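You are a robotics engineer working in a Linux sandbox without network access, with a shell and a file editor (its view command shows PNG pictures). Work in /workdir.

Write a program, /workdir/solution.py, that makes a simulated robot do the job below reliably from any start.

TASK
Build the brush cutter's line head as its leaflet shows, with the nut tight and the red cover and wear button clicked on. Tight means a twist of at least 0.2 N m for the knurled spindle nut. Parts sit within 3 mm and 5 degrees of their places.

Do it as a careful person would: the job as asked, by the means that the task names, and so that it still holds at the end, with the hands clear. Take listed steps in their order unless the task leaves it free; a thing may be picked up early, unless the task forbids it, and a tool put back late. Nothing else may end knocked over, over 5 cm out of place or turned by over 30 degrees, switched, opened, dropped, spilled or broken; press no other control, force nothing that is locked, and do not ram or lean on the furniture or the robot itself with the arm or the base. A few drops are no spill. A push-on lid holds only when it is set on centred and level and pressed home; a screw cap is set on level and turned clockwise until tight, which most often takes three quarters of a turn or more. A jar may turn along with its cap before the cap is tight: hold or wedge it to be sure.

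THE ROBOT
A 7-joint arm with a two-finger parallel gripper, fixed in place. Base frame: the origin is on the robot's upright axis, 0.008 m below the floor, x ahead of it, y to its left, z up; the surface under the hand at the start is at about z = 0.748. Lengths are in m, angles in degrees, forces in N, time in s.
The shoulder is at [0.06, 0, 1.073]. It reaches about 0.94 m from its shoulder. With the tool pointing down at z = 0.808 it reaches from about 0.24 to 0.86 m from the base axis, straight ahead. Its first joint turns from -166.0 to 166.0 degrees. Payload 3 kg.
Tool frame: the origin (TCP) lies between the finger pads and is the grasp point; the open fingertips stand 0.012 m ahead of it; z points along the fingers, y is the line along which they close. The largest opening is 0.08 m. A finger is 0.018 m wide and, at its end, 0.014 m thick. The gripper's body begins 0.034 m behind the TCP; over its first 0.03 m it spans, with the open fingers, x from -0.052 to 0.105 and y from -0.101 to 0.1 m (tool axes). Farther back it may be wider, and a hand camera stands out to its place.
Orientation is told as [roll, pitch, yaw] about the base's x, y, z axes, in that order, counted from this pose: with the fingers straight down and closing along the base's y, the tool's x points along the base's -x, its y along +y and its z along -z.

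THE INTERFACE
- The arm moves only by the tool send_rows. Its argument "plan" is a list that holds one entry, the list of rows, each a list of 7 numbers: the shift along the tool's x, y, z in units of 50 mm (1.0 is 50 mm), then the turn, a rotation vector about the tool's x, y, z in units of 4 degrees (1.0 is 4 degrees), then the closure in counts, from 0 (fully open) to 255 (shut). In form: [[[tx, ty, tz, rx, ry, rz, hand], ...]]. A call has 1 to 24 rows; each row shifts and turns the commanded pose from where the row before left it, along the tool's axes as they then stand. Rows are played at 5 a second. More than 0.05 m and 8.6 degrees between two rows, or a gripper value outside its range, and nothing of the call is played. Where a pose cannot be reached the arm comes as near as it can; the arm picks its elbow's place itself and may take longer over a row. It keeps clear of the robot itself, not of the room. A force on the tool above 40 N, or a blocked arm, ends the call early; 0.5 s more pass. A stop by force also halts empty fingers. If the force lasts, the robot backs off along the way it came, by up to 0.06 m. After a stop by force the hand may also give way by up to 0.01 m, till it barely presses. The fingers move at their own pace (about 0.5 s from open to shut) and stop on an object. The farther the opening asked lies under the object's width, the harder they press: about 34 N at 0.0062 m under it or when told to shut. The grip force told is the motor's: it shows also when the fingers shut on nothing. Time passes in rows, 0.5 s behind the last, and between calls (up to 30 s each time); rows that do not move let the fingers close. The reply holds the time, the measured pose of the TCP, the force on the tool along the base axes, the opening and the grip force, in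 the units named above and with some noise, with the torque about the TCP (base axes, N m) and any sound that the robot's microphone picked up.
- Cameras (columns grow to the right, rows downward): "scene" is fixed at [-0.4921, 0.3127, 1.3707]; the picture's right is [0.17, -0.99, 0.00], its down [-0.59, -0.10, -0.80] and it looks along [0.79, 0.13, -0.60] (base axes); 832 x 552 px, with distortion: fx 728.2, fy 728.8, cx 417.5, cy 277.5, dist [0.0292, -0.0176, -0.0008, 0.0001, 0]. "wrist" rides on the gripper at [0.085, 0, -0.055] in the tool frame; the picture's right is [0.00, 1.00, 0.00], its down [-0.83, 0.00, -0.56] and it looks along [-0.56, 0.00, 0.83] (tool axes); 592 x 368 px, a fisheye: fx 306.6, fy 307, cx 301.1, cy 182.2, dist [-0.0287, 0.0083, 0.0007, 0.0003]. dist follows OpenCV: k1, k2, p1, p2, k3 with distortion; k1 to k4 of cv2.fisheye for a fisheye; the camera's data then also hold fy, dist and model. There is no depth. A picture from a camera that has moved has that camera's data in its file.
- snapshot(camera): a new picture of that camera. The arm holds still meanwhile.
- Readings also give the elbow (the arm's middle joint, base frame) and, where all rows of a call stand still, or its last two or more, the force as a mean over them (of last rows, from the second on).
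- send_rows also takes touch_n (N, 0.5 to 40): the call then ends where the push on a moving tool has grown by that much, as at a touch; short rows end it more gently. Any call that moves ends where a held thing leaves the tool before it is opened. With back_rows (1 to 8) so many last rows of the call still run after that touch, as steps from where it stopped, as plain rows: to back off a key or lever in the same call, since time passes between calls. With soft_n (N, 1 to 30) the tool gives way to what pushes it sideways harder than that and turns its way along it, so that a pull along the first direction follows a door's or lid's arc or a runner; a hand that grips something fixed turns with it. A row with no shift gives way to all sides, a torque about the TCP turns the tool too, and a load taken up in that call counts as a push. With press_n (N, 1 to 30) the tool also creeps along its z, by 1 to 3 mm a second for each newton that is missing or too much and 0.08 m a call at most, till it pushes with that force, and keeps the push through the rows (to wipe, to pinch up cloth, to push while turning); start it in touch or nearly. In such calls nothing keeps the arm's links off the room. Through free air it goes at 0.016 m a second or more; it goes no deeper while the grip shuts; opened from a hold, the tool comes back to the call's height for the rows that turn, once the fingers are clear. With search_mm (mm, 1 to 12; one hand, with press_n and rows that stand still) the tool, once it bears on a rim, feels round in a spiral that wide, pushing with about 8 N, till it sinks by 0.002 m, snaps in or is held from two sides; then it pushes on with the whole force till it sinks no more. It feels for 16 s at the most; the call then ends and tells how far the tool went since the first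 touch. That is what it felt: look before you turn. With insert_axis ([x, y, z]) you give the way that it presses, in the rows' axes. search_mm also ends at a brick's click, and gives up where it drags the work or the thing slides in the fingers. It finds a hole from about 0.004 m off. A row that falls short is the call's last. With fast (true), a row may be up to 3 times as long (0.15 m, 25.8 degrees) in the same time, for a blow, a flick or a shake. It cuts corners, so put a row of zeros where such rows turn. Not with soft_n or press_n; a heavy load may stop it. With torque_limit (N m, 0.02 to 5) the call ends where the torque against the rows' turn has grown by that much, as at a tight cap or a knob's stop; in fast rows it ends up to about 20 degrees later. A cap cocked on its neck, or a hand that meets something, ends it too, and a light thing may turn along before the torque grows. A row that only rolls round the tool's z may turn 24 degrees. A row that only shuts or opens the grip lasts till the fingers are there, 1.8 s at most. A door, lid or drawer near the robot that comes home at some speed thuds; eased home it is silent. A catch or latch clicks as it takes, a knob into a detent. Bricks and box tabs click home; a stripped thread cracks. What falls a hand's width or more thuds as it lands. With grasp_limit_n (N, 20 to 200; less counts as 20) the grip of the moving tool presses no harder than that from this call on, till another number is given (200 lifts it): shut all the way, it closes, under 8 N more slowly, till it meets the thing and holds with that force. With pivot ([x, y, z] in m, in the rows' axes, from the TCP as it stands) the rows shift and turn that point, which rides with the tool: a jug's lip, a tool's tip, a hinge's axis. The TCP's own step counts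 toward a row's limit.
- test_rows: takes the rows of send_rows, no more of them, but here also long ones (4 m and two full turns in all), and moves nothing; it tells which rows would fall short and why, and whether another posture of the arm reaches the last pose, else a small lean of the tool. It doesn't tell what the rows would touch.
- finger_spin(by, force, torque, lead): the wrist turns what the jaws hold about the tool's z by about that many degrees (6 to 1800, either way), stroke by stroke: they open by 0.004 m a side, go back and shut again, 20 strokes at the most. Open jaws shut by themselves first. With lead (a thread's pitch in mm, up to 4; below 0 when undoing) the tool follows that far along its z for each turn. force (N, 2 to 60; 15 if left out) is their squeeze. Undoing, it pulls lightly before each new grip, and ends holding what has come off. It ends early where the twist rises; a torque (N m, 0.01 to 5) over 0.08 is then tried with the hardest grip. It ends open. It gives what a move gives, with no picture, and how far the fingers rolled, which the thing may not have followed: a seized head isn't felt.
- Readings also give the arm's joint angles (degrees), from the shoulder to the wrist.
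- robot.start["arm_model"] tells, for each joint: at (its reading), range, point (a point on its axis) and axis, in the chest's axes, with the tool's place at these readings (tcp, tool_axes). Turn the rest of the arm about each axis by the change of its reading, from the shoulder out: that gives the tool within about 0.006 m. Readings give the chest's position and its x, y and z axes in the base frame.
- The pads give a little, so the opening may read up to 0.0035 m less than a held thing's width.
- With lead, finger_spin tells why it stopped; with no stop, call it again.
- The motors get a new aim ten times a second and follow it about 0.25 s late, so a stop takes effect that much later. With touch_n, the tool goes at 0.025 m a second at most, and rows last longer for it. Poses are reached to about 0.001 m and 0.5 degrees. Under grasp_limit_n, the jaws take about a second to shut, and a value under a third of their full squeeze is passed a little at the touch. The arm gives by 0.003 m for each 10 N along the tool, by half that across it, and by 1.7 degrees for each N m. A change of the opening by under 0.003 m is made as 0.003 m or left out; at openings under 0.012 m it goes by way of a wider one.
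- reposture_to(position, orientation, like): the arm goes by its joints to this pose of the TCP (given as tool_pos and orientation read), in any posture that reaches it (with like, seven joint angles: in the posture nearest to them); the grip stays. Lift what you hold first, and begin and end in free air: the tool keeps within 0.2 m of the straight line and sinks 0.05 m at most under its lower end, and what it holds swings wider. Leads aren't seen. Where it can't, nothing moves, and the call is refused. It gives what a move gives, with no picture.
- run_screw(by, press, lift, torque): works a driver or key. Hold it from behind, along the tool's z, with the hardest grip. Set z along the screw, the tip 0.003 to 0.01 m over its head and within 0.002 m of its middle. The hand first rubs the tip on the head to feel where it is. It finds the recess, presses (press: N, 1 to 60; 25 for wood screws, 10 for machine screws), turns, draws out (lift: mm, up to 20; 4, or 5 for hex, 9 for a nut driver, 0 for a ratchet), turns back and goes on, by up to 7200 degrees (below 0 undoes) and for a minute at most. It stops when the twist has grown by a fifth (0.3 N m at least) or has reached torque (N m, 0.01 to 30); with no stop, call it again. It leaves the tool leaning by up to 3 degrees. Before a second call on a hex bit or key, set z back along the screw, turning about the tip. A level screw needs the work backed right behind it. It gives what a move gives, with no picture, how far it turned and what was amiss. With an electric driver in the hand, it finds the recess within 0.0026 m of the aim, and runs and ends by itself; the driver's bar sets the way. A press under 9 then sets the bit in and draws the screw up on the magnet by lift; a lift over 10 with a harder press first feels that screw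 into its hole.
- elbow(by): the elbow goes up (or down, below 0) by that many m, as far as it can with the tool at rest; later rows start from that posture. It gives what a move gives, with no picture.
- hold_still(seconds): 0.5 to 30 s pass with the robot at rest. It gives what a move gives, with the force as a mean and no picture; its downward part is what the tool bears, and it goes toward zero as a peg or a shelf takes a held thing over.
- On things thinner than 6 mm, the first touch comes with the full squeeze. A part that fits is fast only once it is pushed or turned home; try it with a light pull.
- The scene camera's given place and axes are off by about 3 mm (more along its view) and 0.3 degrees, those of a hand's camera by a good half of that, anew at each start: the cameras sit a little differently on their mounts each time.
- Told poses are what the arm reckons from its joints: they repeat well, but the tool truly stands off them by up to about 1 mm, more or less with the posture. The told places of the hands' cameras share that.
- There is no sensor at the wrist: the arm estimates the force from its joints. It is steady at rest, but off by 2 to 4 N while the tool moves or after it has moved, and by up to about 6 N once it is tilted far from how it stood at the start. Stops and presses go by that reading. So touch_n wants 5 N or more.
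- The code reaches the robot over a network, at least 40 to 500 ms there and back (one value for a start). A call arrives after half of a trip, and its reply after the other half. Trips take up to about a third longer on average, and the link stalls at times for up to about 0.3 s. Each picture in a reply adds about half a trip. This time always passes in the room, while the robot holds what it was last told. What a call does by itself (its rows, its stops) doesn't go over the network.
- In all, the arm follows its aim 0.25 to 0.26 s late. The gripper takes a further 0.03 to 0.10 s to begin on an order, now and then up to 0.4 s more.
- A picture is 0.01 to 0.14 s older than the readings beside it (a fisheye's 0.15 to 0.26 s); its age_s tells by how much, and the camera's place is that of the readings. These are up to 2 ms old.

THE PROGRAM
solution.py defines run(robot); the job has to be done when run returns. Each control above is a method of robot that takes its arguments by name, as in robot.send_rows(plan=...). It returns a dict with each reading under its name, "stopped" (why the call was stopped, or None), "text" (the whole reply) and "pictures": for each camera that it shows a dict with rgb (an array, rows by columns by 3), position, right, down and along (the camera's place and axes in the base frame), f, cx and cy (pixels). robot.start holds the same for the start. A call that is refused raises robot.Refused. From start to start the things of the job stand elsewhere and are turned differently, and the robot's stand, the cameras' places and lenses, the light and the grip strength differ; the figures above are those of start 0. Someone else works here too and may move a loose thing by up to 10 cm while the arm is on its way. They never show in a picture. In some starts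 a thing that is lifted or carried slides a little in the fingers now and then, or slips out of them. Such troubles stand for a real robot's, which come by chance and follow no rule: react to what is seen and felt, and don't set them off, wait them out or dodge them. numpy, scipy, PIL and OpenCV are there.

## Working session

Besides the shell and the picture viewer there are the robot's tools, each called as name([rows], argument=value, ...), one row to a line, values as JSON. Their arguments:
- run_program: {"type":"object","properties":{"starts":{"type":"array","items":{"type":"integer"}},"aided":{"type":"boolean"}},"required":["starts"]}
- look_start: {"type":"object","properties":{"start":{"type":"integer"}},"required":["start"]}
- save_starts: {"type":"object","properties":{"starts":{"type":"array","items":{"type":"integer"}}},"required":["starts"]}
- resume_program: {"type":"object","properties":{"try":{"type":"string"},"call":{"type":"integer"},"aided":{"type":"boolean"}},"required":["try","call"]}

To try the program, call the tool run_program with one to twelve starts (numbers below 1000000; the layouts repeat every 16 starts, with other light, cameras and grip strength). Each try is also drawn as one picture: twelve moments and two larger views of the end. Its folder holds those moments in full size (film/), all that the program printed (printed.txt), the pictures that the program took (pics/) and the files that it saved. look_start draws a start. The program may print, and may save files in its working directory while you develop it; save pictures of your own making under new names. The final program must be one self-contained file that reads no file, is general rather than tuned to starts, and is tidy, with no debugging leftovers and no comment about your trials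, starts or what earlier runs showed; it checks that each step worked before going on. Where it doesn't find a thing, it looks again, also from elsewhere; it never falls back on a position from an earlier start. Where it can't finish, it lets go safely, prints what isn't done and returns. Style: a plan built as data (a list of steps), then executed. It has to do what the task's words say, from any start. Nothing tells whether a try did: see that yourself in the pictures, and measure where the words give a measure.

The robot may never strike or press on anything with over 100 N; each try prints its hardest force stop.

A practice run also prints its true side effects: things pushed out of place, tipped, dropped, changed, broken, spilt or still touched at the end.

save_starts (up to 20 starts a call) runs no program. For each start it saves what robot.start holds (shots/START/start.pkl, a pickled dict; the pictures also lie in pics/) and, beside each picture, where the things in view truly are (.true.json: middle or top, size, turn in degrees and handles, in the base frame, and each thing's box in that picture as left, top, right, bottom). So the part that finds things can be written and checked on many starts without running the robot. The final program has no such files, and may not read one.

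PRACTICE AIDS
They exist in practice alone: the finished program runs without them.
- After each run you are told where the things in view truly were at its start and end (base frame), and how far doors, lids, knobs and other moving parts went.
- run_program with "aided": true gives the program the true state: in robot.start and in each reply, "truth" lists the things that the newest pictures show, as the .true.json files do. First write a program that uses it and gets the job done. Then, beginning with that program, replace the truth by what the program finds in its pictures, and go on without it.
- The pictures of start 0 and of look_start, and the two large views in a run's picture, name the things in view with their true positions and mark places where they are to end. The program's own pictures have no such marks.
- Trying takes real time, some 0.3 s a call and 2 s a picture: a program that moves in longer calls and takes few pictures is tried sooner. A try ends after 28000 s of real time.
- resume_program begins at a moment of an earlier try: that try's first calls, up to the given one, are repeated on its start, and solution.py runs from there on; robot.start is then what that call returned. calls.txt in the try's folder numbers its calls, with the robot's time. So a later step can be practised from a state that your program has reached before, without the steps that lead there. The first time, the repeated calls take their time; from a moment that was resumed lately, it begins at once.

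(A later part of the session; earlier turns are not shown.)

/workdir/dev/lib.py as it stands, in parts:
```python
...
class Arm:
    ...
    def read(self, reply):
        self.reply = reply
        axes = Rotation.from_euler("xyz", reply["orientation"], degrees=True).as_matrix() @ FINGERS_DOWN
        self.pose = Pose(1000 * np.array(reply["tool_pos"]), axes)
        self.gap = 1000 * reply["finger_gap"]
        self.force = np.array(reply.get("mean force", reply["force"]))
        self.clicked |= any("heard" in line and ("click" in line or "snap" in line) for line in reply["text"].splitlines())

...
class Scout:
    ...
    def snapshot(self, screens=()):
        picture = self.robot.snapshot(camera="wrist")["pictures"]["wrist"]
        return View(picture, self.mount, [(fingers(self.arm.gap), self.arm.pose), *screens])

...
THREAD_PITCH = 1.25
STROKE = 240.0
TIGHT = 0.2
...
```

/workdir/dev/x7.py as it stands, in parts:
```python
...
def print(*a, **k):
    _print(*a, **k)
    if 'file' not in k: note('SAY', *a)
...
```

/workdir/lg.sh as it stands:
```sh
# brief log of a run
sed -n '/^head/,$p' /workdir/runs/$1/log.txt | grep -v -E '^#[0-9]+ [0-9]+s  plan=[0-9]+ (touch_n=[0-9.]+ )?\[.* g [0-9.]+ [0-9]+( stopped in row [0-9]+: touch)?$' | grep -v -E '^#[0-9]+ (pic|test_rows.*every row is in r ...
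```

```bash
cd /workdir && tail -qn2 runs/029*/log.txt | sort | uniq -c; python3 dev/sum.py 029; grep -B12 -A14 'did not get hold' runs/029_start100/log.txt | cut -c1-220
cat > dev/names.py <<'E'
# undefined and unused names
import ast,builtins,dis,re,sys,types
src=open(sys.argv[1]).read(); code=compile(src,'x','exec'); ns={'__name__':'x'}; m=types.ModuleType('x'); sys.modules['x']=m; exec(code,m.__dict__)
def walk(c):
    yield c
    for k in c.co_consts:
        if isinstance(k,types.CodeType): yield from walk(k)
bad=0
for c in walk(code):
    ins=list(dis.get_instructions(c))
    for i in ins:
        if i.opname=='LOAD_GLOBAL' and i.argval not in m.__dict__ and not hasattr(builtins,i.argval): print('UNDEFINED',i.argval,'in',c.co_name); bad=1
tree=ast.parse(src)
stored={n.attr for n in ast.walk(tree) if isinstance(n,ast.Attribute) and isinstance(n.ctx,ast.Store)}|{n.name for n in ast.walk(tree) if isinstance(n,ast.FunctionDef)}|{n.id for n in ast.walk(tree) if isinstance(n,ast.Name) and isinstance(n.ctx,ast.Store)}
for n in ast.walk(tree):
    if isinstance(n,ast.Attribute) and ast.unparse(n.value).split('.')[-1] in('self','arm','bench','part','shape','fitting','grasp','hold','pose','Fitter','view','chart') and n.attr not in stored: print('NO ATTR',ast.unparse(n)); bad=1
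if len(sys.argv)>2:
    for name in stored|{a.name for n in ast.walk(tree) if isinstance(n,ast.ImportFrom) for a in n.names}:
        if len(re.findall(r'\b'+name+r'\b',src))<2 and not name.startswith('_'): print('unused',name)
    for f in ast.walk(tree):
        if isinstance(f,ast.FunctionDef):
            used={n.id for n in ast.walk(f) if isinstance(n,ast.Name) and isinstance(n.ctx,ast.Load)}
            for name in {n.id for n in ast.walk(f) if isinstance(n,ast.Name)}|{a.arg for a in f.args.args}:
                if name not in used and name not in('_','self'): print('unused local',name,'in',f.name)
sys.exit(bad)
E
cat > mk.sh <<'E'
cd /workdir; cat src/*.py > dev/lib.py; cat dev/lib.py dev/spy.py "$@" > solution.py; python3 -m py_compile solution.py; python3 dev/names.py dev/lib.py all
E
sh mk.sh dev/x7.py; sed -i 's/^STROKE = 240.0$/STROKE = 240.0\nSTROKE_END = -100.0/' src/80_fit.py; echo ---; sh mk.sh dev/x7.py
```

```text
      8 
      8 SAY CRASH
100: cup pla !the fingers did not ge! pla S U:pla[-284. -75. 6.] tilt 0 pic 33 pla but/l12 hou slid4.1 nut CRASH
101: cup pla eye/l12 hou slid3.6 nut slid1.6 CRASH
102: cup pla eye hou nut CRASH
103: cup pla p3 hou nut CRASH
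104: cup slid1.5 pla eye S U:eye[ 27. 142. 9.] tilt 0 pic 38 eye S U:eye[ 27. 142. 9.] tilt 0 pic 45 eye/l-12 hou nut CRASH
105: cup pla hou nut CRASH
106: cup p2 pla spr hou p2 nut CRASH
107: cup pla pla eye/l12 eye/l30 hou nut CRASH
#70 174s  plan=10 [564.7, 315.5, 856.9] [0.1, -0.2, 76.7] F [2.6, -0.6, -2.9] Tz 0.04 g 80.0 0
#71 pic 27
#72 178s  plan=14 [564.9, 314.5, 857.5] [0.1, 0.1, -13.2] F [1.7, 0.0, -2.0] Tz -0.12 g 80.0 0
#73 pic 28
INSPECT grass cup 0.72 [ 0.04 -0.24 -0.49] -0.0 true (array([-0.7,  0.5,  0.3]), 0)
#74 test_rows every row is in reach
TAKE drive plate [-244. -153.   -0.] tilt 0 lean 0 twist -73 w 44 cost 8
#75 183s  plan=11 [278.6, 354.5, 804.0] [0.2, 0.0, -15.0] F [0.6, -0.4, -3.4] Tz -0.15 g 60.2 0
#76 pic 29
#77 185s  plan=2 [279.2, 355.1, 764.1] [-0.1, 0.1, -14.5] F [1.4, -0.9, -1.7] Tz -0.07 g 60.2 0
#78 187s  plan=5 touch_n=8 [279.3, 355.3, 748.8] [-0.1, 0.1, -14.5] F [1.5, 0.3, -1.5] Tz -0.01 g 60.2 0
#79 189s  plan=1 [279.3, 355.3, 748.9] [-0.1, 0.1, -14.5] F [1.5, 0.2, -1.4] Tz 0.0 g 0.0 27
SAY Trying to fit the drive plate: the fingers did not get hold of it.
#80 190s  plan=1 [279.3, 355.3, 748.9] [-0.1, 0.1, -14.5] F [1.5, 0.2, -1.5] Tz 0.0 g 6.1 0
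#81 192s  plan=4 [278.9, 355.2, 794.3] [-0.1, 0.1, -14.5] F [3.1, -0.7, -4.3] Tz -0.1 g 6.1 0
#82 test_rows every row is in reach
TAKE drive plate [-245. -152.   -0.] tilt 0 lean 0 twist -43 w 44 cost 10
#83 195s  plan=7 [278.7, 356.0, 803.7] [-0.1, 0.0, 15.2] F [3.0, -1.3, -3.0] Tz -0.21 g 60.2 0
#84 pic 30
SEARCH drive plate
#85 198s  plan=9 [214.4, 369.4, 900.1] [-0.1, -0.1, -11.6] F [2.0, 0.5, -2.5] Tz 0.12 g 60.2 0
#86 pic 31
#87 204s  plan=22 [320.5, 303.6, 900.1] [-0.1, -0.3, 128.2] F [-0.4, 0.0, -3.4] Tz -0.17 g 60.2 0
#88 pic 32
#89 209s  plan=13 [244.7, 298.9, 900.6] [0.0, -0.1, 58.4] F [3.4, 0.7, -1.8] Tz -0.04 g 60.2 0
#90 pic 33
  UNKNOWN drive plate [-284.  -75.    6.] tilt 0 pic 33
UNDEFINED STROKE_END in screw_down
UNDEFINED STROKE_END in screw_down
UNDEFINED STROKE_END in screw_down
UNDEFINED STROKE_END in screw_down
unused local seat in press_home
---
unused local seat in press_home
```

run_program(starts=[100,101,102,103,104,105,106,107], aided=true)

```text
start 100: the program ran to its end; ended at 867 s after 435 calls; force stops 0; side effects: none; picture: runs/030_start100/film.png
truly, at the start (base frame, m): grass cup middle [0.487, 0.174, 0.738], turned -179.0 degrees; drive plate middle [0.279, 0.356, 0.738], turned -85.0 degrees; spool housing middle [0.412, 0.446, 0.75], turned -104.0 degrees; line eyelet middle [0.527, 0.474, 0.742], turned -59.0 degrees; line eyelet middle [0.471, 0.551, 0.742], turned 159.0 degrees; bump spring middle [0.426, 0.293, 0.743], turned 97.0 degrees; wound line spool middle [0.613, 0.164, 0.751], turned 66.0 degrees; bump knob middle [0.737, 0.279, 0.746], turned -157.0 degrees; knurled spindle nut middle [0.437, 0.602, 0.743], turned 138.0 degrees; spool cover middle [0.83, 0.17, 0.742], turned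 -158.0 degrees; wear button middle [0.505, 0.273, 0.74], turned 122.0 degrees
truly, at the end (base frame, m): spool housing middle [0.564, 0.314, 0.815], turned 141.0 degrees; line eyelet middle [0.53, 0.342, 0.823], turned -39.0 degrees; bump knob middle [0.565, 0.315, 0.843], turned -147.0 degrees; spool cover middle [0.564, 0.314, 0.837], turned -138.0 degrees; wear button middle [0.565, 0.315, 0.859], turned 112.0 degrees; line head leaflet middle [0.784, 0.479, 0.865], turned -42.0 degrees
Trying to fit the second eyelet: it slipped out of the fingers.
The line head is built.

start 101: the program ran to its end; ended at 775 s after 462 calls; force stops 0; side effects: none; picture: runs/030_start101/film.png
truly, at the start (base frame, m): grass cup middle [0.341, 0.344, 0.744], turned 157.0 degrees; drive plate middle [0.501, 0.57, 0.744], turned 41.0 degrees; spool housing middle [0.432, 0.403, 0.756], turned -137.0 degrees; line eyelet middle [0.68, 0.121, 0.747], turned 82.0 degrees; line eyelet middle [0.517, 0.195, 0.747], turned 62.0 degrees; bump spring middle [0.633, -0.025, 0.748], turned 108.0 degrees; wound line spool middle [0.596, 0.148, 0.757], turned -146.0 degrees; bump knob middle [0.443, 0.152, 0.752], turned 146.0 degrees; knurled spindle nut middle [0.455, 0.291, 0.749], turned -145.0 degrees; spool cover middle [0.719, 0.021, 0.748], turned -151.0 degrees; wear button middle [0.662, 0.205, 0.745], turned 73.0 degrees
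truly, at the end (base frame, m): spool housing middle [0.56, 0.252, 0.821], turned 134.0 degrees; line eyelet middle [0.591, 0.22, 0.829], turned 134.0 degrees; line eyelet middle [0.529, 0.284, 0.829], turned -46.0 degrees; bump knob middle [0.561, 0.252, 0.849], turned 149.0 degrees; spool cover middle [0.56, 0.252, 0.843], turned -128.0 degrees; wear button middle [0.561, 0.252, 0.864], turned 102.0 degrees; line head leaflet middle [0.751, 0.449, 0.871], turned -52.0 degrees
truly, parts that move: door lever turns from 0 (shut) to 40 (open) degrees: -0 at the start, -0 to -0 on the way, -0 at the end
Trying to fit the wear button: the fingers did not get round it.
Trying to fit the wear button: the fingers did not get round it.
The line head is built.

start 102: the program ran to its end; ended at 679 s after 421 calls; force stops 0; side effects: none; picture: runs/030_start102/film.png
truly, at the start (base frame, m): grass cup middle [0.455, 0.18, 0.738], turned -143.0 degrees; drive plate middle [0.416, 0.334, 0.738], turned -23.0 degrees; spool housing middle [0.481, 0.438, 0.75], turned -162.0 degrees; line eyelet middle [0.752, 0.313, 0.742], turned -114.0 degrees; line eyelet middle [0.312, 0.395, 0.742], turned -73.0 degrees; bump spring middle [0.524, 0.145, 0.743], turned 103.0 degrees; wound line spool middle [0.747, 0.166, 0.751], turned 137.0 degrees; bump knob middle [0.568, 0.094, 0.746], turned -38.0 degrees; knurled spindle nut middle [0.568, 0.376, 0.743], turned -171.0 degrees; spool cover middle [0.78, 0.024, 0.742], turned -149.0 degrees; wear button middle [0.498, 0.261, 0.74], turned -36.0 degrees
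truly, at the end (base frame, m): spool housing middle [0.602, 0.265, 0.815], turned 130.0 degrees; line eyelet middle [0.574, 0.298, 0.823], turned -50.0 degrees; bump knob middle [0.602, 0.265, 0.843], turned -14.0 degrees; spool cover middle [0.602, 0.265, 0.837], turned -117.0 degrees; wear button middle [0.602, 0.265, 0.859], turned -47.0 degrees; line head leaflet middle [0.797, 0.476, 0.865], turned -55.0 degrees
Trying to fit the line spool: it slipped out of the fingers.
Trying to fit the spool cover: it slipped out of the fingers.
The line head is built.

start 103: the program ran to its end; ended at 667 s after 395 calls; force stops 0; side effects: none; picture: runs/030_start103/film.png
truly, at the start (base frame, m): grass cup middle [0.236, 0.441, 0.737], turned -87.0 degrees; drive plate middle [0.408, 0.353, 0.737], turned 54.0 degrees; spool housing middle [0.392, 0.535, 0.749], turned -57.0 degrees; line eyelet middle [0.286, 0.489, 0.74], turned 169.0 degrees; line eyelet middle [0.572, 0.274, 0.74], turned -164.0 degrees; bump spring middle [0.445, 0.428, 0.741], turned -139.0 degrees; wound line spool middle [0.686, 0.169, 0.75], turned 161.0 degrees; bump knob middle [0.654, 0.292, 0.745], turned -34.0 degrees; knurled spindle nut middle [0.479, 0.596, 0.742], turned -113.0 degrees; spool cover middle [0.792, 0.235, 0.741], turned -30.0 degrees; wear button middle [0.703, 0.374, 0.738], turned 103.0 degrees
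truly, at the end (base frame, m): spool housing middle [0.554, 0.387, 0.814], turned -41.0 degrees; line eyelet middle [0.52, 0.416, 0.822], turned 139.0 degrees; bump knob middle [0.554, 0.388, 0.842], turned -3.0 degrees; spool cover middle [0.554, 0.387, 0.836], turned -10.0 degrees; wear button middle [0.554, 0.388, 0.857], turned -47.0 degrees; line head leaflet middle [0.726, 0.58, 0.864], turned -39.0 degrees
The line head is built.

start 104: the program ran to its end; ended at 1033 s after 577 calls; force stops 0; side effects: none; picture: runs/030_start104/film.png
truly, at the start (base frame, m): grass cup middle [0.096, 0.552, 0.743], turned -94.0 degrees; drive plate middle [0.007, 0.37, 0.743], turned 83.0 degrees; spool housing middle [0.12, 0.428, 0.755], turned -5.0 degrees; line eyelet middle [0.344, 0.658, 0.746], turned 19.0 degrees; line eyelet middle [0.016, 0.629, 0.746], turned 66.0 degrees; bump spring middle [0.412, 0.6, 0.747], turned 53.0 degrees; wound line spool middle [0.513, 0.353, 0.756], turned -54.0 degrees; bump knob middle [0.202, 0.58, 0.751], turned 86.0 degrees; knurled spindle nut middle [0.478, 0.569, 0.748], turned -117.0 degrees; spool cover middle [0.353, 0.386, 0.747], turned -170.0 degrees; wear button middle [0.472, 0.452, 0.744], turned 95.0 degrees
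truly, at the end (base frame, m): spool housing middle [0.305, 0.52, 0.82], turned -4.0 degrees; line eyelet middle [0.35, 0.517, 0.827], turned 177.0 degrees; line eyelet middle [0.261, 0.523, 0.827], turned -4.0 degrees; bump knob middle [0.305, 0.52, 0.847], turned 142.0 degrees; spool cover middle [0.305, 0.52, 0.842], turned -166.0 degrees; wear button middle [0.305, 0.52, 0.863], turned 152.0 degrees; line head leaflet middle [0.357, 0.797, 0.869], turned -10.0 degrees
Trying to fit the bump spring: it slipped out of the fingers.
Trying to fit the wear button: it could not be taken the right way.
Trying to fit the wear button: it could not be taken the right way.
The line head is built.

start 105: the program ran to its end; ended at 651 s after 371 calls; force stops 0; side effects: none; picture: runs/030_start105/film.png
truly, at the start (base frame, m): grass cup middle [0.393, 0.398, 0.752], turned -129.0 degrees; drive plate middle [0.092, 0.62, 0.752], turned -52.0 degrees; spool housing middle [0.091, 0.477, 0.764], turned -35.0 degrees; line eyelet middle [-0.008, 0.409, 0.755], turned -35.0 degrees; line eyelet middle [0.115, 0.765, 0.755], turned 153.0 degrees; bump spring middle [0.202, 0.464, 0.756], turned -48.0 degrees; wound line spool middle [0.431, 0.525, 0.765], turned 154.0 degrees; bump knob middle [0.267, 0.466, 0.76], turned -81.0 degrees; knurled spindle nut middle [0.192, 0.533, 0.757], turned 87.0 degrees; spool cover middle [0.57, 0.571, 0.756], turned 168.0 degrees; wear button middle [0.492, 0.415, 0.753], turned 62.0 degrees
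truly, at the end (base frame, m): spool housing middle [0.295, 0.578, 0.829], turned -3.0 degrees; line eyelet middle [0.251, 0.581, 0.836], turned -3.0 degrees; line eyelet middle [0.339, 0.576, 0.836], turned 176.0 degrees; bump knob middle [0.295, 0.579, 0.856], turned -85.0 degrees; spool cover middle [0.295, 0.578, 0.851], turned -176.0 degrees; wear button middle [0.295, 0.579, 0.872], turned 89.0 degrees; line head leaflet middle [0.389, 0.817, 0.878], turned -6.0 degrees
The line head is built.

start 106: the program ran to its end; ended at 645 s after 393 calls; force stops 0; side effects: none; picture: runs/030_start106/film.png
truly, at the start (base frame, m): grass cup middle [0.438, 0.259, 0.747], turned 97.0 degrees; drive plate middle [0.328, 0.269, 0.747], turned 130.0 degrees; spool housing middle [0.414, 0.427, 0.759], turned -78.0 degrees; line eyelet middle [0.317, 0.466, 0.751], turned 125.0 degrees; line eyelet middle [0.205, 0.282, 0.751], turned -172.0 degrees; bump spring middle [0.548, 0.356, 0.752], turned 65.0 degrees; wound line spool middle [0.5, 0.074, 0.76], turned 142.0 degrees; bump knob middle [0.645, 0.07, 0.755], turned -49.0 degrees; knurled spindle nut middle [0.365, 0.212, 0.752], turned -168.0 degrees; spool cover middle [0.778, 0.03, 0.751], turned 150.0 degrees; wear button middle [0.619, 0.157, 0.749], turned -146.0 degrees
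truly, at the end (base frame, m): spool housing middle [0.525, 0.225, 0.824], turned -43.0 degrees; line eyelet middle [0.493, 0.256, 0.832], turned 138.0 degrees; bump knob middle [0.526, 0.226, 0.852], turned -35.0 degrees; spool cover middle [0.525, 0.225, 0.847], turned 176.0 degrees; wear button middle [0.526, 0.226, 0.868], turned 128.0 degrees; line head leaflet middle [0.757, 0.38, 0.874], turned -39.0 degrees
The line head is built.

start 107: the program ran to its end; ended at 825 s after 456 calls; force stops 0; side effects: none; picture: runs/030_start107/film.png
truly, at the start (base frame, m): grass cup middle [0.126, 0.637, 0.737], turned -66.0 degrees; drive plate middle [-0.015, 0.721, 0.737], turned -175.0 degrees; spool housing middle [0.093, 0.477, 0.749], turned -26.0 degrees; line eyelet middle [0.239, 0.461, 0.74], turned -93.0 degrees; line eyelet middle [0.044, 0.771, 0.74], turned 128.0 degrees; bump spring middle [0.37, 0.498, 0.741], turned -51.0 degrees; wound line spool middle [0.452, 0.627, 0.75], turned 119.0 degrees; bump knob middle [0.405, 0.39, 0.745], turned -128.0 degrees; knurled spindle nut middle [0.083, 0.38, 0.742], turned 27.0 degrees; spool cover middle [0.525, 0.5, 0.741], turned -173.0 degrees; wear button middle [0.325, 0.409, 0.738], turned 124.0 degrees; base gasket middle [0.668, 0.41, 0.747], turned 0.0 degrees; cylinder head middle [0.683, 0.54, 0.745], turned 0.0 degrees; copper head gasket middle [0.758, 0.41, 0.746], turned 0.0 degrees
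truly, at the end (base frame, m): spool housing middle [0.258, 0.529, 0.814], turned 0.0 degrees; line eyelet middle [0.214, 0.529, 0.821], turned 180.0 degrees; bump knob middle [0.258, 0.53, 0.842], turned -90.0 degrees; spool cover middle [0.258, 0.529, 0.836], turned -140.0 degrees; wear button middle [0.258, 0.53, 0.857], turned 124.0 degrees; line head leaflet middle [0.295, 0.808, 0.864], turned -2.0 degrees
Trying to fit the bump knob: it slipped out of the fingers.
Trying to fit the spool cover: it slipped out of the fingers.
Trying to fit the spool cover: it slipped out of the fingers.
The line head is built.
```

```bash
cd /workdir && rm -rf runs/029*; python3 dev/sum.py 030; grep -l leant runs/030*/log.txt; sh lg.sh 030_start101 | sed -n '/TAKE wear button/,$p' | head -50 | cut -c1-250
```

```text
100: cup pla p2 S but/l12 hou slid1.3 nut slid2.7 T0.37 eye p3 eye !it slipped out of the! S U:eye[-142. 57. 10.] tilt 0 pic 71 eye p2 spr spo kno cov but
101: cup pla eye/l12 hou slid2.9 nut T0.29 eye eye p3 spr p2 spo kno cov but/t180/l33 but/t180/l33 but/t90/l33 !the fingers did not ge! but/t90/l33 !the fingers did not ge! but/t90/l33 but
102: cup pla eye hou nut T0.43 eye p2 eye spr spo !it slipped out of the! S U:spo[110. 6. 19.] tilt 0 pic 67 spo kno cov !it slipped out of the! S U:cov[200. -10. 10.] tilt 0 pic 82 cov but
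103: cup p3 pla p3 S hou nut T0.49 eye eye spr p2 spo kno cov but
104: cup pla eye S U:eye[ 27. 141. 9.] tilt 0 pic 38 eye S U:eye[ 27. 141. 9.] tilt 0 pic 45 eye/l-12 hou nut T0.37 eye eye p3 spr !it slipped out of the! S U:spr[ 20. 151. 11.] tilt 90 pic 76 spr/t90/l12 spr/t90/l33 spr/t90/l33 spr spo kno slid1.2 cov but/t180/l33 but/t90/l33 but/t90/l33 but/t90/l33 but/t90/l33 but/t90/l33 but/t90/l33 but/t90/l33 !it could not be taken! but/t90/l33 but/t90/l33 but/t90/l33 but/t90/l33 but/t90/l33 but/t90/l33 but/t90/l33 but/t90/l33 !it could not be taken! but/t90/l-48 but
105: cup pla hou nut T0.43 eye p2 eye spr p3 spo kno cov but
106: cup pla S hou p2 nut T0.40 eye eye spr p2 spo kno cov but
107: cup pla p2 eye/l12 eye/l30 hou nut T0.42 eye eye p4 spr spo kno !it slipped out of the! S U:kno[ 128. -119. 14.] tilt 0 pic 72 kno cov !it slipped out of the! S U:cov[272. -31. 10.] tilt 0 pic 82 cov !it slipped out of the! cov but
runs/030_start101/log.txt
TAKE wear button [106.  42.  15.] tilt 180 lean 33 twist 98 w 34 cost 43
TAKE wear button [102.  42.  15.] tilt 180 lean 33 twist 92 w 34 cost 42
  bias 80 0.42 [ 1.73 -0.05  2.63  0.   -0.01 -0.  ] true [ 2.2  0.3 -2. ] 0
TAKE wear button [187.  37.  17.] tilt 90 lean 33 twist -83 w 34 cost 53
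#382 639s  plan=12 touch_n=8 [714.5, 158.3, 761.4] [0.4, -32.8, -75.5] F [-1.3, 1.9, 1.3] Tz 0.03 g 48.7 0 the forearm leant on something, up to 12 N
SAY Trying to fit the wear button: the fingers did not get round it.
#383 640s  plan=1 [714.1, 158.3, 760.8] [0.2, -32.7, -75.3] F [-1.1, 2.1, 1.3] Tz 0.09 g 54.6 0 the forearm leant on something, up to 12 N
#384 641s  plan=4 [712.8, 157.1, 803.3] [-0.2, -32.8, -75.2] F [-0.9, 1.1, -1.1] Tz -0.13 g 54.6 0 the forearm leant on something, up to 12 N
TAKE wear button [190.  36.  17.] tilt 90 lean 33 twist -89 w 34 cost 113
#389 647s  plan=12 touch_n=8 [716.8, 160.0, 773.9] [1.2, -32.8, -67.3] F [-0.9, 0.0, 0.4] Tz 0.08 g 49.6 0 the forearm leant on something, up to 46 N hardest press of base, trunk or arm so far: 45 N stopped in row 11: the arm was blocked (forearm on 
SAY Trying to fit the wear button: the fingers did not get round it.
#390 648s  plan=1 [717.0, 159.7, 774.0] [1.3, -32.7, -67.3] F [-1.1, -0.1, -0.5] Tz 0.08 g 55.7 0 the forearm leant on something, up to 7 N hardest press of base, trunk or arm so far: 45 N
#391 650s  plan=4 [716.6, 159.6, 818.5] [1.2, -32.8, -67.3] F [0.4, 0.7, -1.2] Tz -0.17 g 55.7 0 the forearm leant on something, up to 5 N hardest press of base, trunk or arm so far: 45 N
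#392 655s  plan=22 [445.4, 449.9, 922.8] [-0.2, 0.1, 49.4] F [1.2, 0.1, -0.6] Tz 0.13 g 55.7 0 hardest press of base, trunk or arm so far: 45 N
#394 658s  plan=9 [275.6, 281.6, 923.5] [0.2, 0.2, 52.5] F [0.9, 1.7, -0.4] Tz -0.13 g 55.7 0 hardest press of base, trunk or arm so far: 45 N
#396 660s  plan=8 [394.8, 133.7, 923.1] [-0.1, 0.0, 21.8] F [-1.4, 1.8, -0.4] Tz -0.02 g 55.7 0 hardest press of base, trunk or arm so far: 45 N
#398 663s  plan=8 [541.3, 3.8, 923.4] [0.1, 0.3, 0.4] F [-0.7, 0.5, -0.1] Tz 0.0 g 55.7 0 hardest press of base, trunk or arm so far: 45 N
#400 665s  plan=8 [679.9, 120.7, 922.7] [-0.2, -0.1, 10.7] F [-0.4, 1.5, -1.3] Tz -0.01 g 55.7 0 hardest press of base, trunk or arm so far: 45 N
#402 668s  plan=8 [550.1, 270.6, 922.7] [0.0, -0.1, 28.8] F [-0.1, -0.3, -0.5] Tz -0.16 g 55.7 0 hardest press of base, trunk or arm so far: 45 N
#404 677s  plan=15 [839.2, -41.1, 812.0] [-0.1, -0.2, -42.8] F [0.5, 0.9, -0.3] Tz 0.03 g 55.7 0 hardest press of base, trunk or arm so far: 45 N
#406 680s  plan=14 [840.0, -37.9, 812.2] [0.0, 0.0, 37.1] F [-0.9, 0.6, 0.9] Tz -0.1 g 55.7 0 hardest press of base, trunk or arm so far: 45 N
EXAMINE wear button 90 [403.  -1.   7.] 0.33 tilt 90
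#408 685s  plan=14 [852.9, -27.0, 812.3] [-0.1, -0.1, -41.6] F [-0.4, 1.3, -1.2] Tz 0.02 g 55.7 0 hardest press of base, trunk or arm so far: 45 N
#410 689s  plan=14 [853.2, -24.1, 812.4] [0.3, 0.0, 38.1] F [-0.6, 1.0, -0.6] Tz 0.02 g 55.7 0 hardest press of base, trunk or arm so far: 45 N
EXAMINE wear button 92 [402.  17.   8.] 0.20 tilt 0
#412 694s  plan=15 [868.8, -47.6, 811.6] [0.2, -12.1, -44.2] F [-0.3, 1.7, 0.2] Tz -0.18 g 55.7 0 hardest press of base, trunk or arm so far: 45 N
#414 698s  plan=14 [867.7, -62.5, 811.6] [-0.1, -11.8, 36.1] F [-0.5, 0.3, -0.3] Tz -0.11 g 55.7 0 hardest press of base, trunk or arm so far: 45 N
EXAMINE wear button 94 [441.  16.   8.] 0.22 tilt 90
#416 702s  plan=12 [713.7, 151.0, 812.3] [0.0, 0.0, -26.8] F [-0.3, 0.5, -1.1] Tz -0.15 g 55.7 0 hardest press of base, trunk or arm so far: 45 N
#418 706s  plan=14 [713.6, 154.9, 812.2] [0.1, 0.1, 53.2] F [-0.7, 0.3, -0.1] Tz -0.04 g 55.7 0 hardest press of base, trunk or arm so far: 45 N
EXAMINE wear button 96 [177.  40.   8.] 0.58 tilt 90
TAKE wear button [174.  44.  17.] tilt 90 lean 33 twist 98 w 34 cost 43
#421 711s  plan=12 [718.1, 140.1, 812.6] [0.2, -33.1, 109.6] F [1.0, 1.1, -0.6] Tz 0.09 g 49.6 0 hardest press of base, trunk or arm so far: 45 N
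#423 712s  plan=2 [717.9, 140.0, 792.0] [-0.2, -33.1, 110.3] F [-0.2, 0.3, -1.5] Tz -0.02 g 49.6 0 hardest press of base, trunk or arm so far: 45 N
#424 715s  plan=12 touch_n=8 [717.8, 140.7, 757.8] [-0.2, -33.1, 110.3] F [1.0, 0.0, 0.0] Tz 0.31 g 49.6 0 hardest press of base, trunk or arm so far: 45 N
#425 716s  plan=1 [717.8, 140.8, 757.7] [-0.2, -33.1, 110.3] F [1.1, 0.0, 0.1] Tz 0.29 g 32.8 35 hardest press of base, trunk or arm so far: 45 N
  bias 98 0.82 [ 0.02 -0.03  0.11  0.   -0.08  0.  ] true [ 0.8 -0.2 -0.5] 90
#428 718s  plan=5 [717.6, 141.4, 801.9] [-0.2, -33.1, 110.4] F [0.3, -0.5, -1.8] Tz -0.04 g 32.8 35 hardest press of base, trunk or arm so far: 45 N
#429 724s  plan=23 [713.8, 149.6, 800.9] [-0.3, 47.9, -50.2] F [1.8, -1.4, -0.9] Tz 0.12 g 32.8 35 hardest press of base, trunk or arm so far: 45 N
#430 725s  plan=3 [713.8, 150.0, 800.8] [-0.3, 47.9, -50.1] F [2.0, -1.2, -1.1] Tz 0.2 g 32.8 35 hardest press of base, trunk or arm so far: 45 N
#431 727s  plan=8 touch_n=6 [714.3, 149.3, 769.9] [-0.4, 47.9, -50.2] F [1.6, -1.4, -0.6] Tz 0.15 g 32.8 36 hardest press of base, trunk or arm so far: 45 N
#432 731s  plan=19 touch_n=5 [713.7, 150.2, 755.8] [-0.3, 47.9, -50.1] F [0.2, -0.9, 0.4] Tz 0.14 g 32.8 35 hardest press of base, trunk or arm so far: 45 N stopped in row 18: touch
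#433 732s  plan=1 [713.7, 150.3, 755.8] [-0.3, 47.9, -50.1] F [0.4, -0.7, 0.0] Tz 0.11 g 48.7 0 hardest press of base, trunk or arm so far: 45 N
#434 733s  plan=3 [713.7, 150.5, 785.5] [-0.3, 47.9, -50.1] F [1.0, -0.2, -0.7] Tz 0.1 g 48.7 0 hardest press of base, trunk or arm so far: 45 N
TAKE wear button [180.  40.  -0.] tilt 0 lean 0 twist -3 w 33 cost 0
#436 737s  plan=14 [713.7, 150.2, 809.6] [0.0, 0.1, 9.6] F [-0.9, 1.3, -0.9] Tz -0.06 g 48.7 0 hardest press of base, trunk or arm so far: 45 N
#438 738s  plan=2 [713.6, 150.5, 773.6] [0.0, 0.1, 9.6] F [-0.4, 1.6, -1.5] Tz -0.09 g 48.7 0 hardest press of base, trunk or arm so far: 45 N
#439 740s  plan=7 touch_n=8 [713.1, 150.6, 754.0] [0.0, 0.1, 9.6] F [-0.7, 1.2, 0.4] Tz 0.11 g 48.7 0 hardest press of base, trunk or arm so far: 45 N
#440 742s  plan=1 [713.0, 150.6, 753.8] [0.0, 0.1, 9.6] F [-0.7, 1.3, 0.4] Tz 0.12 g 32.5 35 hardest press of base, trunk or arm so far: 45 N
  bias 100 0.94 [-0.4   0.37  0.03 -0.   -0.04 -0.  ] true [-0.6 -0.8 -0.5] 0
```

```bash
cd /workdir && sh lg.sh 030_start104 | sed -n '/TAKE wear button/,$p' | grep -v '^#' | head -70 | cut -c1-200; sh lg.sh 030_start104 | sed -n '/TAKE .* eyelet/,/TAKE spool hous/p' | grep -v '^#' | head -20
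```

```text
TAKE wear button [174. -52.  15.] tilt 180 lean 33 twist 6 w 34 cost 34
  bias 105 0.45 [-1.32 -0.51 -1.72  0.   -0.   -0.  ] true [ 2.2  0.6 -1.4] 0
TAKE wear button [179. -33.  17.] tilt 90 lean 33 twist 46 w 34 cost 38
TAKE wear button [174. -36.  17.] tilt 90 lean 33 twist 72 w 34 cost 40
TAKE wear button [178. -29.  17.] tilt 90 lean 33 twist 46 w 34 cost 38
TAKE wear button [175. -36.  17.] tilt 90 lean 33 twist 71 w 34 cost 40
TAKE wear button [178. -29.  17.] tilt 90 lean 33 twist 46 w 34 cost 38
TAKE wear button [175. -36.  17.] tilt 90 lean 33 twist 71 w 34 cost 40
TAKE wear button [178. -29.  17.] tilt 90 lean 33 twist 46 w 34 cost 38
SAY Trying to fit the wear button: it could not be taken the right way.
TAKE wear button [174. -35.  17.] tilt 90 lean 33 twist 71 w 34 cost 40
TAKE wear button [179. -30.  17.] tilt 90 lean 33 twist 46 w 34 cost 38
TAKE wear button [174. -35.  17.] tilt 90 lean 33 twist 71 w 34 cost 40
TAKE wear button [178. -29.  17.] tilt 90 lean 33 twist 46 w 34 cost 38
TAKE wear button [175. -35.  17.] tilt 90 lean 33 twist 71 w 34 cost 40
TAKE wear button [178. -29.  17.] tilt 90 lean 33 twist 46 w 34 cost 38
TAKE wear button [175. -35.  17.] tilt 90 lean 33 twist 71 w 34 cost 40
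TAKE wear button [177. -28.  17.] tilt 90 lean 33 twist 46 w 34 cost 38
SAY Trying to fit the wear button: it could not be taken the right way.
EXAMINE wear button 128 [177. -36.   8.] 0.59 tilt 90
TAKE wear button [180. -45.  17.] tilt 90 lean -48 twist 49 w 34 cost 60
  bias 130 0.66 [-5.14 -0.26  3.62  0.   -0.18 -0.  ] true [-0.7 -0.3 -0. ] 90
TAKE wear button [180. -20.   0.] tilt 0 lean 0 twist -2 w 33 cost 0
  bias 132 0.84 [-0.47  0.09 -0.   -0.   -0.22 -0.  ] true [-0.6  0.5  0. ] 0
  slip 133 0.75 [-0.16  0.1   0.38 -0.    0.21  0.  ] true [-0.6 -0.   0.2] 0
  over 2.0 [-0.14  0.68]
INSPECT wear button 0.73 [0.59 0.6  0.54] -0.0 true (array([ 0.1,  0.5, -0. ]), 0)
SAY The line head is built.
TAKE second eyelet [ 28. 141.  -0.] tilt 0 lean 0 twist 32 w 12 cost 32
  bias 35 0.20 [ 0.09 -0.94 -1.12 -0.    0.    0.  ] true [-0.7  0.1 -0.3] 0
SEARCH second eyelet
  UNKNOWN line eyelet [ 27. 141.   9.] tilt 0 pic 38
EXAMINE second eyelet 40 [ 28. 141.   9.] 0.56 tilt 0
TAKE second eyelet [ 27. 141.  -0.] tilt 0 lean 0 twist 1 w 16 cost 66
  bias 42 0.13 [-0.14 -0.36 -1.76  0.   -0.02  0.  ] true [-0.4 -0.2 -0.3] 1
SEARCH second eyelet
  UNKNOWN line eyelet [ 27. 141.   9.] tilt 0 pic 45
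EXAMINE second eyelet 47 [ 27. 142.   9.] 0.54 tilt 0
TAKE second eyelet [ 28. 141.  -0.] tilt 0 lean -12 twist 176 w 10 cost 56
  bias 49 0.54 [ 0.39  0.37 -0.99  0.    0.05 -0.  ] true [ 0.4  0.4 -0.2] 0
TAKE spool housing [-177. -107.    0.] tilt 0 lean 0 twist -35 w 4 cost 8
TAKE first eyelet [-297.   84.   -0.] tilt 0 lean 0 twist 62 w 10 cost 10
  bias 63 0.63 [-0.64  0.37  0.36 -0.   -0.05  0.  ] true [-0.1  0.  -0.3] 0
  slip 64 0.61 [ 0.32 -0.01  0.1  -0.   -0.01  0.  ] true [-0.   0.4 -0.9] 0
  over 0.6 [0.11 0.27]
INSPECT first eyelet 0.65 [-0.03  0.48  0.33] -0.9 true (array([-0.1,  0.5,  0.8]), 0)
TAKE second eyelet [-200.   80.    0.] tilt 0 lean 0 twist -2 w 10 cost 5
  bias 68 0.62 [-0.3   0.44  0.53  0.   -0.03 -0.  ] true [-0.  -0.2 -0.3] 0
```

```bash
cd /workdir && grep '^#389' runs/030_start101/log.txt | cut -c150-600; grep -H EXAMINE runs/030*/log.txt | cut -c10-100 | grep -v eyelet; cat dev/fits.py dev/t21.py; cat dev/t13.py | head -20; cat > solution.py <<'E'
import numpy as np
def run(robot):
    print(robot.start['text'][:900])
    robot.snapshot(camera='scene')
E
```

```text
 hardest press of base, trunk or arm so far: 45 N stopped in row 11: the arm was blocked (forearm on something outside); the commanded pose is now the measured one
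start100/log.txt:EXAMINE wear button 17 [-19. -71.   8.] 0.73 tilt 0
start100/log.txt:EXAMINE bump spring 19 [ -92. -107.   10.] 0.25 tilt 0
start100/log.txt:EXAMINE bump spring 21 [-227.  119.   10.] 0.16 tilt 90
start100/log.txt:EXAMINE bump spring 23 [-142.   86.   10.] 0.16 tilt 90
start100/log.txt:EXAMINE bump spring 25 [376. -14.  10.] -0.10 tilt 0
start100/log.txt:EXAMINE bump spring 47 [-111.  -33.   10.] 0.55 tilt 0
start101/log.txt:EXAMINE wear button 17 [105.  40.   7.] 0.69 tilt 180
start101/log.txt:EXAMINE bump spring 19 [ 251. -139.   10.] 0.54 tilt 0
start101/log.txt:EXAMINE wear button 90 [403.  -1.   7.] 0.33 tilt 90
start101/log.txt:EXAMINE wear button 92 [402.  17.   8.] 0.20 tilt 0
start101/log.txt:EXAMINE wear button 94 [441.  16.   8.] 0.22 tilt 90
start101/log.txt:EXAMINE wear button 96 [177.  40.   8.] 0.58 tilt 90
start102/log.txt:EXAMINE wear button 17 [-63. -83.   7.] 0.71 tilt 0
start102/log.txt:EXAMINE bump spring 19 [  42. -137.   10.] 0.58 tilt 0
start103/log.txt:EXAMINE bump spring 17 [-109.  -38.   10.] 0.04 tilt 90
start103/log.txt:EXAMINE bump spring 19 [-274.  -94.   10.] 0.17 tilt 90
start103/log.txt:EXAMINE bump spring 21 [ 88. -73.  10.] 0.19 tilt 0
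start103/log.txt:EXAMINE bump spring 43 [-142.   55.   10.] 0.58 tilt 0
start104/log.txt:EXAMINE wear button 17 [173. -54.   7.] 0.75 tilt 180
start104/log.txt:EXAMINE bump spring 19 [100.  89.  10.] 0.60 tilt 0
start104/log.txt:EXAMINE bump spring 78 [ 18. 150.  10.] 0.37 tilt 90
start104/log.txt:EXAMINE wear button 128 [177. -36.   8.] 0.59 tilt 90
start105/log.txt:EXAMINE wear button 17 [ 206. -152.    7.] 0.64 tilt 0
start105/log.txt:EXAMINE bump spring 19 [ -86. -120.   10.] 0.52 tilt 0
start106/log.txt:EXAMINE bump spring 17 [-76. 109.  10.] 0.02 tilt 0
start106/log.txt:EXAMINE bump spring 19 [-268. -189.   10.] 0.17 tilt 90
start106/log.txt:EXAMINE bump spring 21 [416.   5.  10.] 0.33 tilt 0
start106/log.txt:EXAMINE bump spring 23 [-314.   23.   10.] 0.14 tilt 0
start106/log.txt:EXAMINE bump spring 45 [-130.   47.   10.] 0.57 tilt 0
start107/log.txt:EXAMINE bump spring 17 [112. -31.  10.] 0.58 tilt 0
# usage: fits.py RUN SHAPE[,SHAPE] [who] : overlays of logged fits
from util import *
import lib
def load(r):
    r=glob.glob('/workdir/runs/'+r)[0]; F,TR=pickle.load(open(r+'/fits.pkl','rb'))
    return sorted(glob.glob(f'{r}/pics/*.png')),F,dict(TR)
def getview(files,k,p=None,R=None):
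    j=json.load(open(files[k+1][:-3]+'json')); j['rgb']=cv2.imread(files[k+1])[...,::-1]; j.setdefault('f',j.get('fx')); j['k']=k
    v=View(j)
    if p is not None: v.pose=Pose(p,R)
    return v
if __name__=='__main__':
    files,F,TR=load(sys.argv[1]); T=[]; seen={}
    for f in F:
        if f['shape'] in sys.argv[2].split(',') and (f['who'] in sys.argv[3].split(',') if len(sys.argv)>3 else f['who']!='find_standing'):
            seen[f['views'][-1][0],f['shape']]=f
    for (k,s),f in list(seen.items())[:24]:
        T.append(overlay(getview(files,*f['views'][-1]),getattr(lib,s),Pose(f['p'],f['R']),size=300,pad=1.5,text='%d %s %.2f'%(k,f['who'],f['score'])))
    montage(T,6)
from util import *
from multiprocessing import Pool
D=pickle.load(open('/tmp/exam.pkl','rb'))
def views(d):
    V=[]
    for pic,p,R in d[5]: v=View(pic); v.pose=Pose(p,R); V.append(v)
    return V
def one(d):
    part=FIRST_EYELET if 'eyelet' in d[2] else BUMP_SPRING; S=part.shape; V=views(d); best=None
    for lie in (STANDING,*part.lies):
        pose=fit_resting(S,lie,d[4],V,10); F=[fit_near(S,pose,[v],grid(2,.4),ON_BENCH,(-6,-3,0,3,6)) for v in V]
        sc=np.mean([f[0] for f in F])
        if best is None or sc>best[0]: best=(sc,pose,F)
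    sc,pose,F=best; an=[];ring=[]
    for v,(s,p) in zip(V,F):
        _,uv,n=v.edges(S,p)
        if not len(uv): an.append(0); ring.append(9); continue
        a=v.agreement(uv,n,.6); M=(n.T*a)@n; N=n.T@n
        an.append(np.linalg.eigvals(np.linalg.solve(N,M)).real.min())
        t=np.radians(np.arange(0,360,6)); c=np.array([*S.middle(p)[:2],d[4][2]])
        ar=sample(v.tone,v.project(c+30*np.c_[np.cos(t),np.sin(t),0*t]))
        ring.append(length(np.percentile(ar,80,axis=0)-np.percentile(ar,20,axis=0)))
    return part.margin(sc,pose),sc,np.mean(an),min(ring),F
R=Pool(2).map(one,D)
pickle.dump(R,open('/tmp/r21.pkl','wb'))
for name in ('line eyelet','bump spring'):
  for l in sorted({d[3] for d in D if d[2]==name}):
    A=np.array([r[:4] for r,d in zip(R,D) if d[3]==l and d[2]==name]); print(name,l,len(A),'min',A.min(0),'med',np.median(A,0),'max',A.max(0))
T=[]
for r,d in sorted([(r,d) for r,d in zip(R,D) if d[3] not in('stand','face','edge')],key=lambda x:-x[0][0])[:18]:
    T.append(overlay(views(d)[0],EYELET if 'eye' in d[2] else SPRING,r[4][0][1],size=210,pad=3,text='%.2f %.2f %.2f %s'%(r[1],r[2],r[3],d[0][1:3]+d[0][8:])))
montage(T,6)
from util import *
import lib
def fake(run,s):
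    class R: start=pickle.load(open(f'/workdir/shots/{s}/start.pkl','rb'))
    f=Fitter(R); F,_=pickle.load(open(f'/workdir/runs/{run}/fits.pkl','rb'))
    h=[x for x in F if x['shape']=='GEAR_HEAD'][-1]; l=[x for x in F if x['shape']=='LEAFLET'][-1]
    f.bench.head=Pose(h['p'],h['R']); f.bench.leaflet=Pose(l['p'],l['R']); f.arm.can_follow=lambda *a:True
    return f
if __name__=='__main__':
  for s in (): f=fake(f'015_start{s}',s); print(f.bench.head.local(f.bench.leaflet.p),round(f.bench.leaflet.yaw-f.bench.head.yaw), f.bench.head.local(f.arm.shoulder))
  f=fake('015_start2',2); b=f.bench
  cols=[]
  for part,n,lie,yaws in ((FIRST_EYELET,4,STANDING,(0,45)),(FIRST_EYELET,4,ON_SIDE,(0,45)),(BUMP_SPRING,6,ON_SIDE,(0,90)),(WEAR_BUTTON,10,STANDING,(0,))):
    b.fitted={x.part:f.seat_of(x) for x in LEAFLET_ORDER[2:n]}; rows=[]
    for y in range(150,-100,-15):
        r=''
        for x in range(-105,1,10):
            p=b.head.apply((x,y,0))
            if b.room((p+3*UP)[None])<part.shape.radius-2: r+='#'; continue
            k=0
```

resume_program(try="030_start101", call=389, aided=true)

```text
start 101: the program ran to its end; ended at 647 s after 1 calls; force stops 0; side effects: line head cover is still touched; picture: runs/031_start101/film.png
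truly, at the start (base frame, m): grass cup middle [0.341, 0.344, 0.744], turned 157.0 degrees; drive plate middle [0.501, 0.57, 0.744], turned 41.0 degrees; spool housing middle [0.432, 0.403, 0.756], turned -137.0 degrees; line eyelet middle [0.68, 0.121, 0.747], turned 82.0 degrees; line eyelet middle [0.517, 0.195, 0.747], turned 62.0 degrees; bump spring middle [0.633, -0.025, 0.748], turned 108.0 degrees; wound line spool middle [0.596, 0.148, 0.757], turned -146.0 degrees; bump knob middle [0.443, 0.152, 0.752], turned 146.0 degrees; knurled spindle nut middle [0.455, 0.291, 0.749], turned -145.0 degrees; spool cover middle [0.719, 0.021, 0.748], turned -151.0 degrees; wear button middle [0.662, 0.205, 0.745], turned 73.0 degrees
truly, at the end (base frame, m): spool housing middle [0.56, 0.252, 0.821], turned 134.0 degrees; line eyelet middle [0.591, 0.22, 0.829], turned 134.0 degrees; bump knob middle [0.561, 0.252, 0.849], turned 149.0 degrees; spool cover middle [0.56, 0.252, 0.843], turned -128.0 degrees; wear button middle [0.715, 0.149, 0.755], turned -160.0 degrees; cylinder head middle [0.862, -0.047, 0.752], turned -46.0 degrees; line head leaflet middle [0.751, 0.449, 0.871], turned -52.0 degrees; base gasket middle [0.758, -0.127, 0.754], turned -46.0 degrees; cylinder barrel middle [0.933, -0.125, 0.762], turned -46.0 degrees
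truly, parts that move: door lever turns from 0 (shut) to 40 (open) degrees: -0 at the start, -0 to -0 on the way, -0 at the end
clock: 647.3
tool_pos: [0.7168, 0.16, 0.7738]
orientation: [1.2, -32.8, -67.3]
force: [-0.9, 0.0, 0.4]
ft_torque: [-0.15, -0.24, 0.08]
finger_gap: 0.0496
gripper_force: 0.1
joint angles: [68.4, 72.8, -57.2, 95.5, 34.8, 40.4, 76.0]
elbow: [0.2411, 0.2669, 1.1241]
joints allow a turn about the tool's z of: [50.0, -330.0]
the forearm leant on something, up to 46 N
chest position: [-0.0, 0.0001, 1.073]
chest axes: [[1.0, -0.0001, 0.0], [0.0001, 1.0, 0.0], [0.0, 0.0, 1.0]]
hardest press of base, trunk or arm so far: 45 N
stops so far: 1
stopped in row 11: the arm was blocked (forearm on something outside); the commanded pose is now the measured one
```

```bash
cd /workdir && ls runs/031_start101/pics; cp $(ls runs/031_start101/pics/*scene.png | tail -1) pics/a.png
```

```text
436_scene.json
436_scene.png
```

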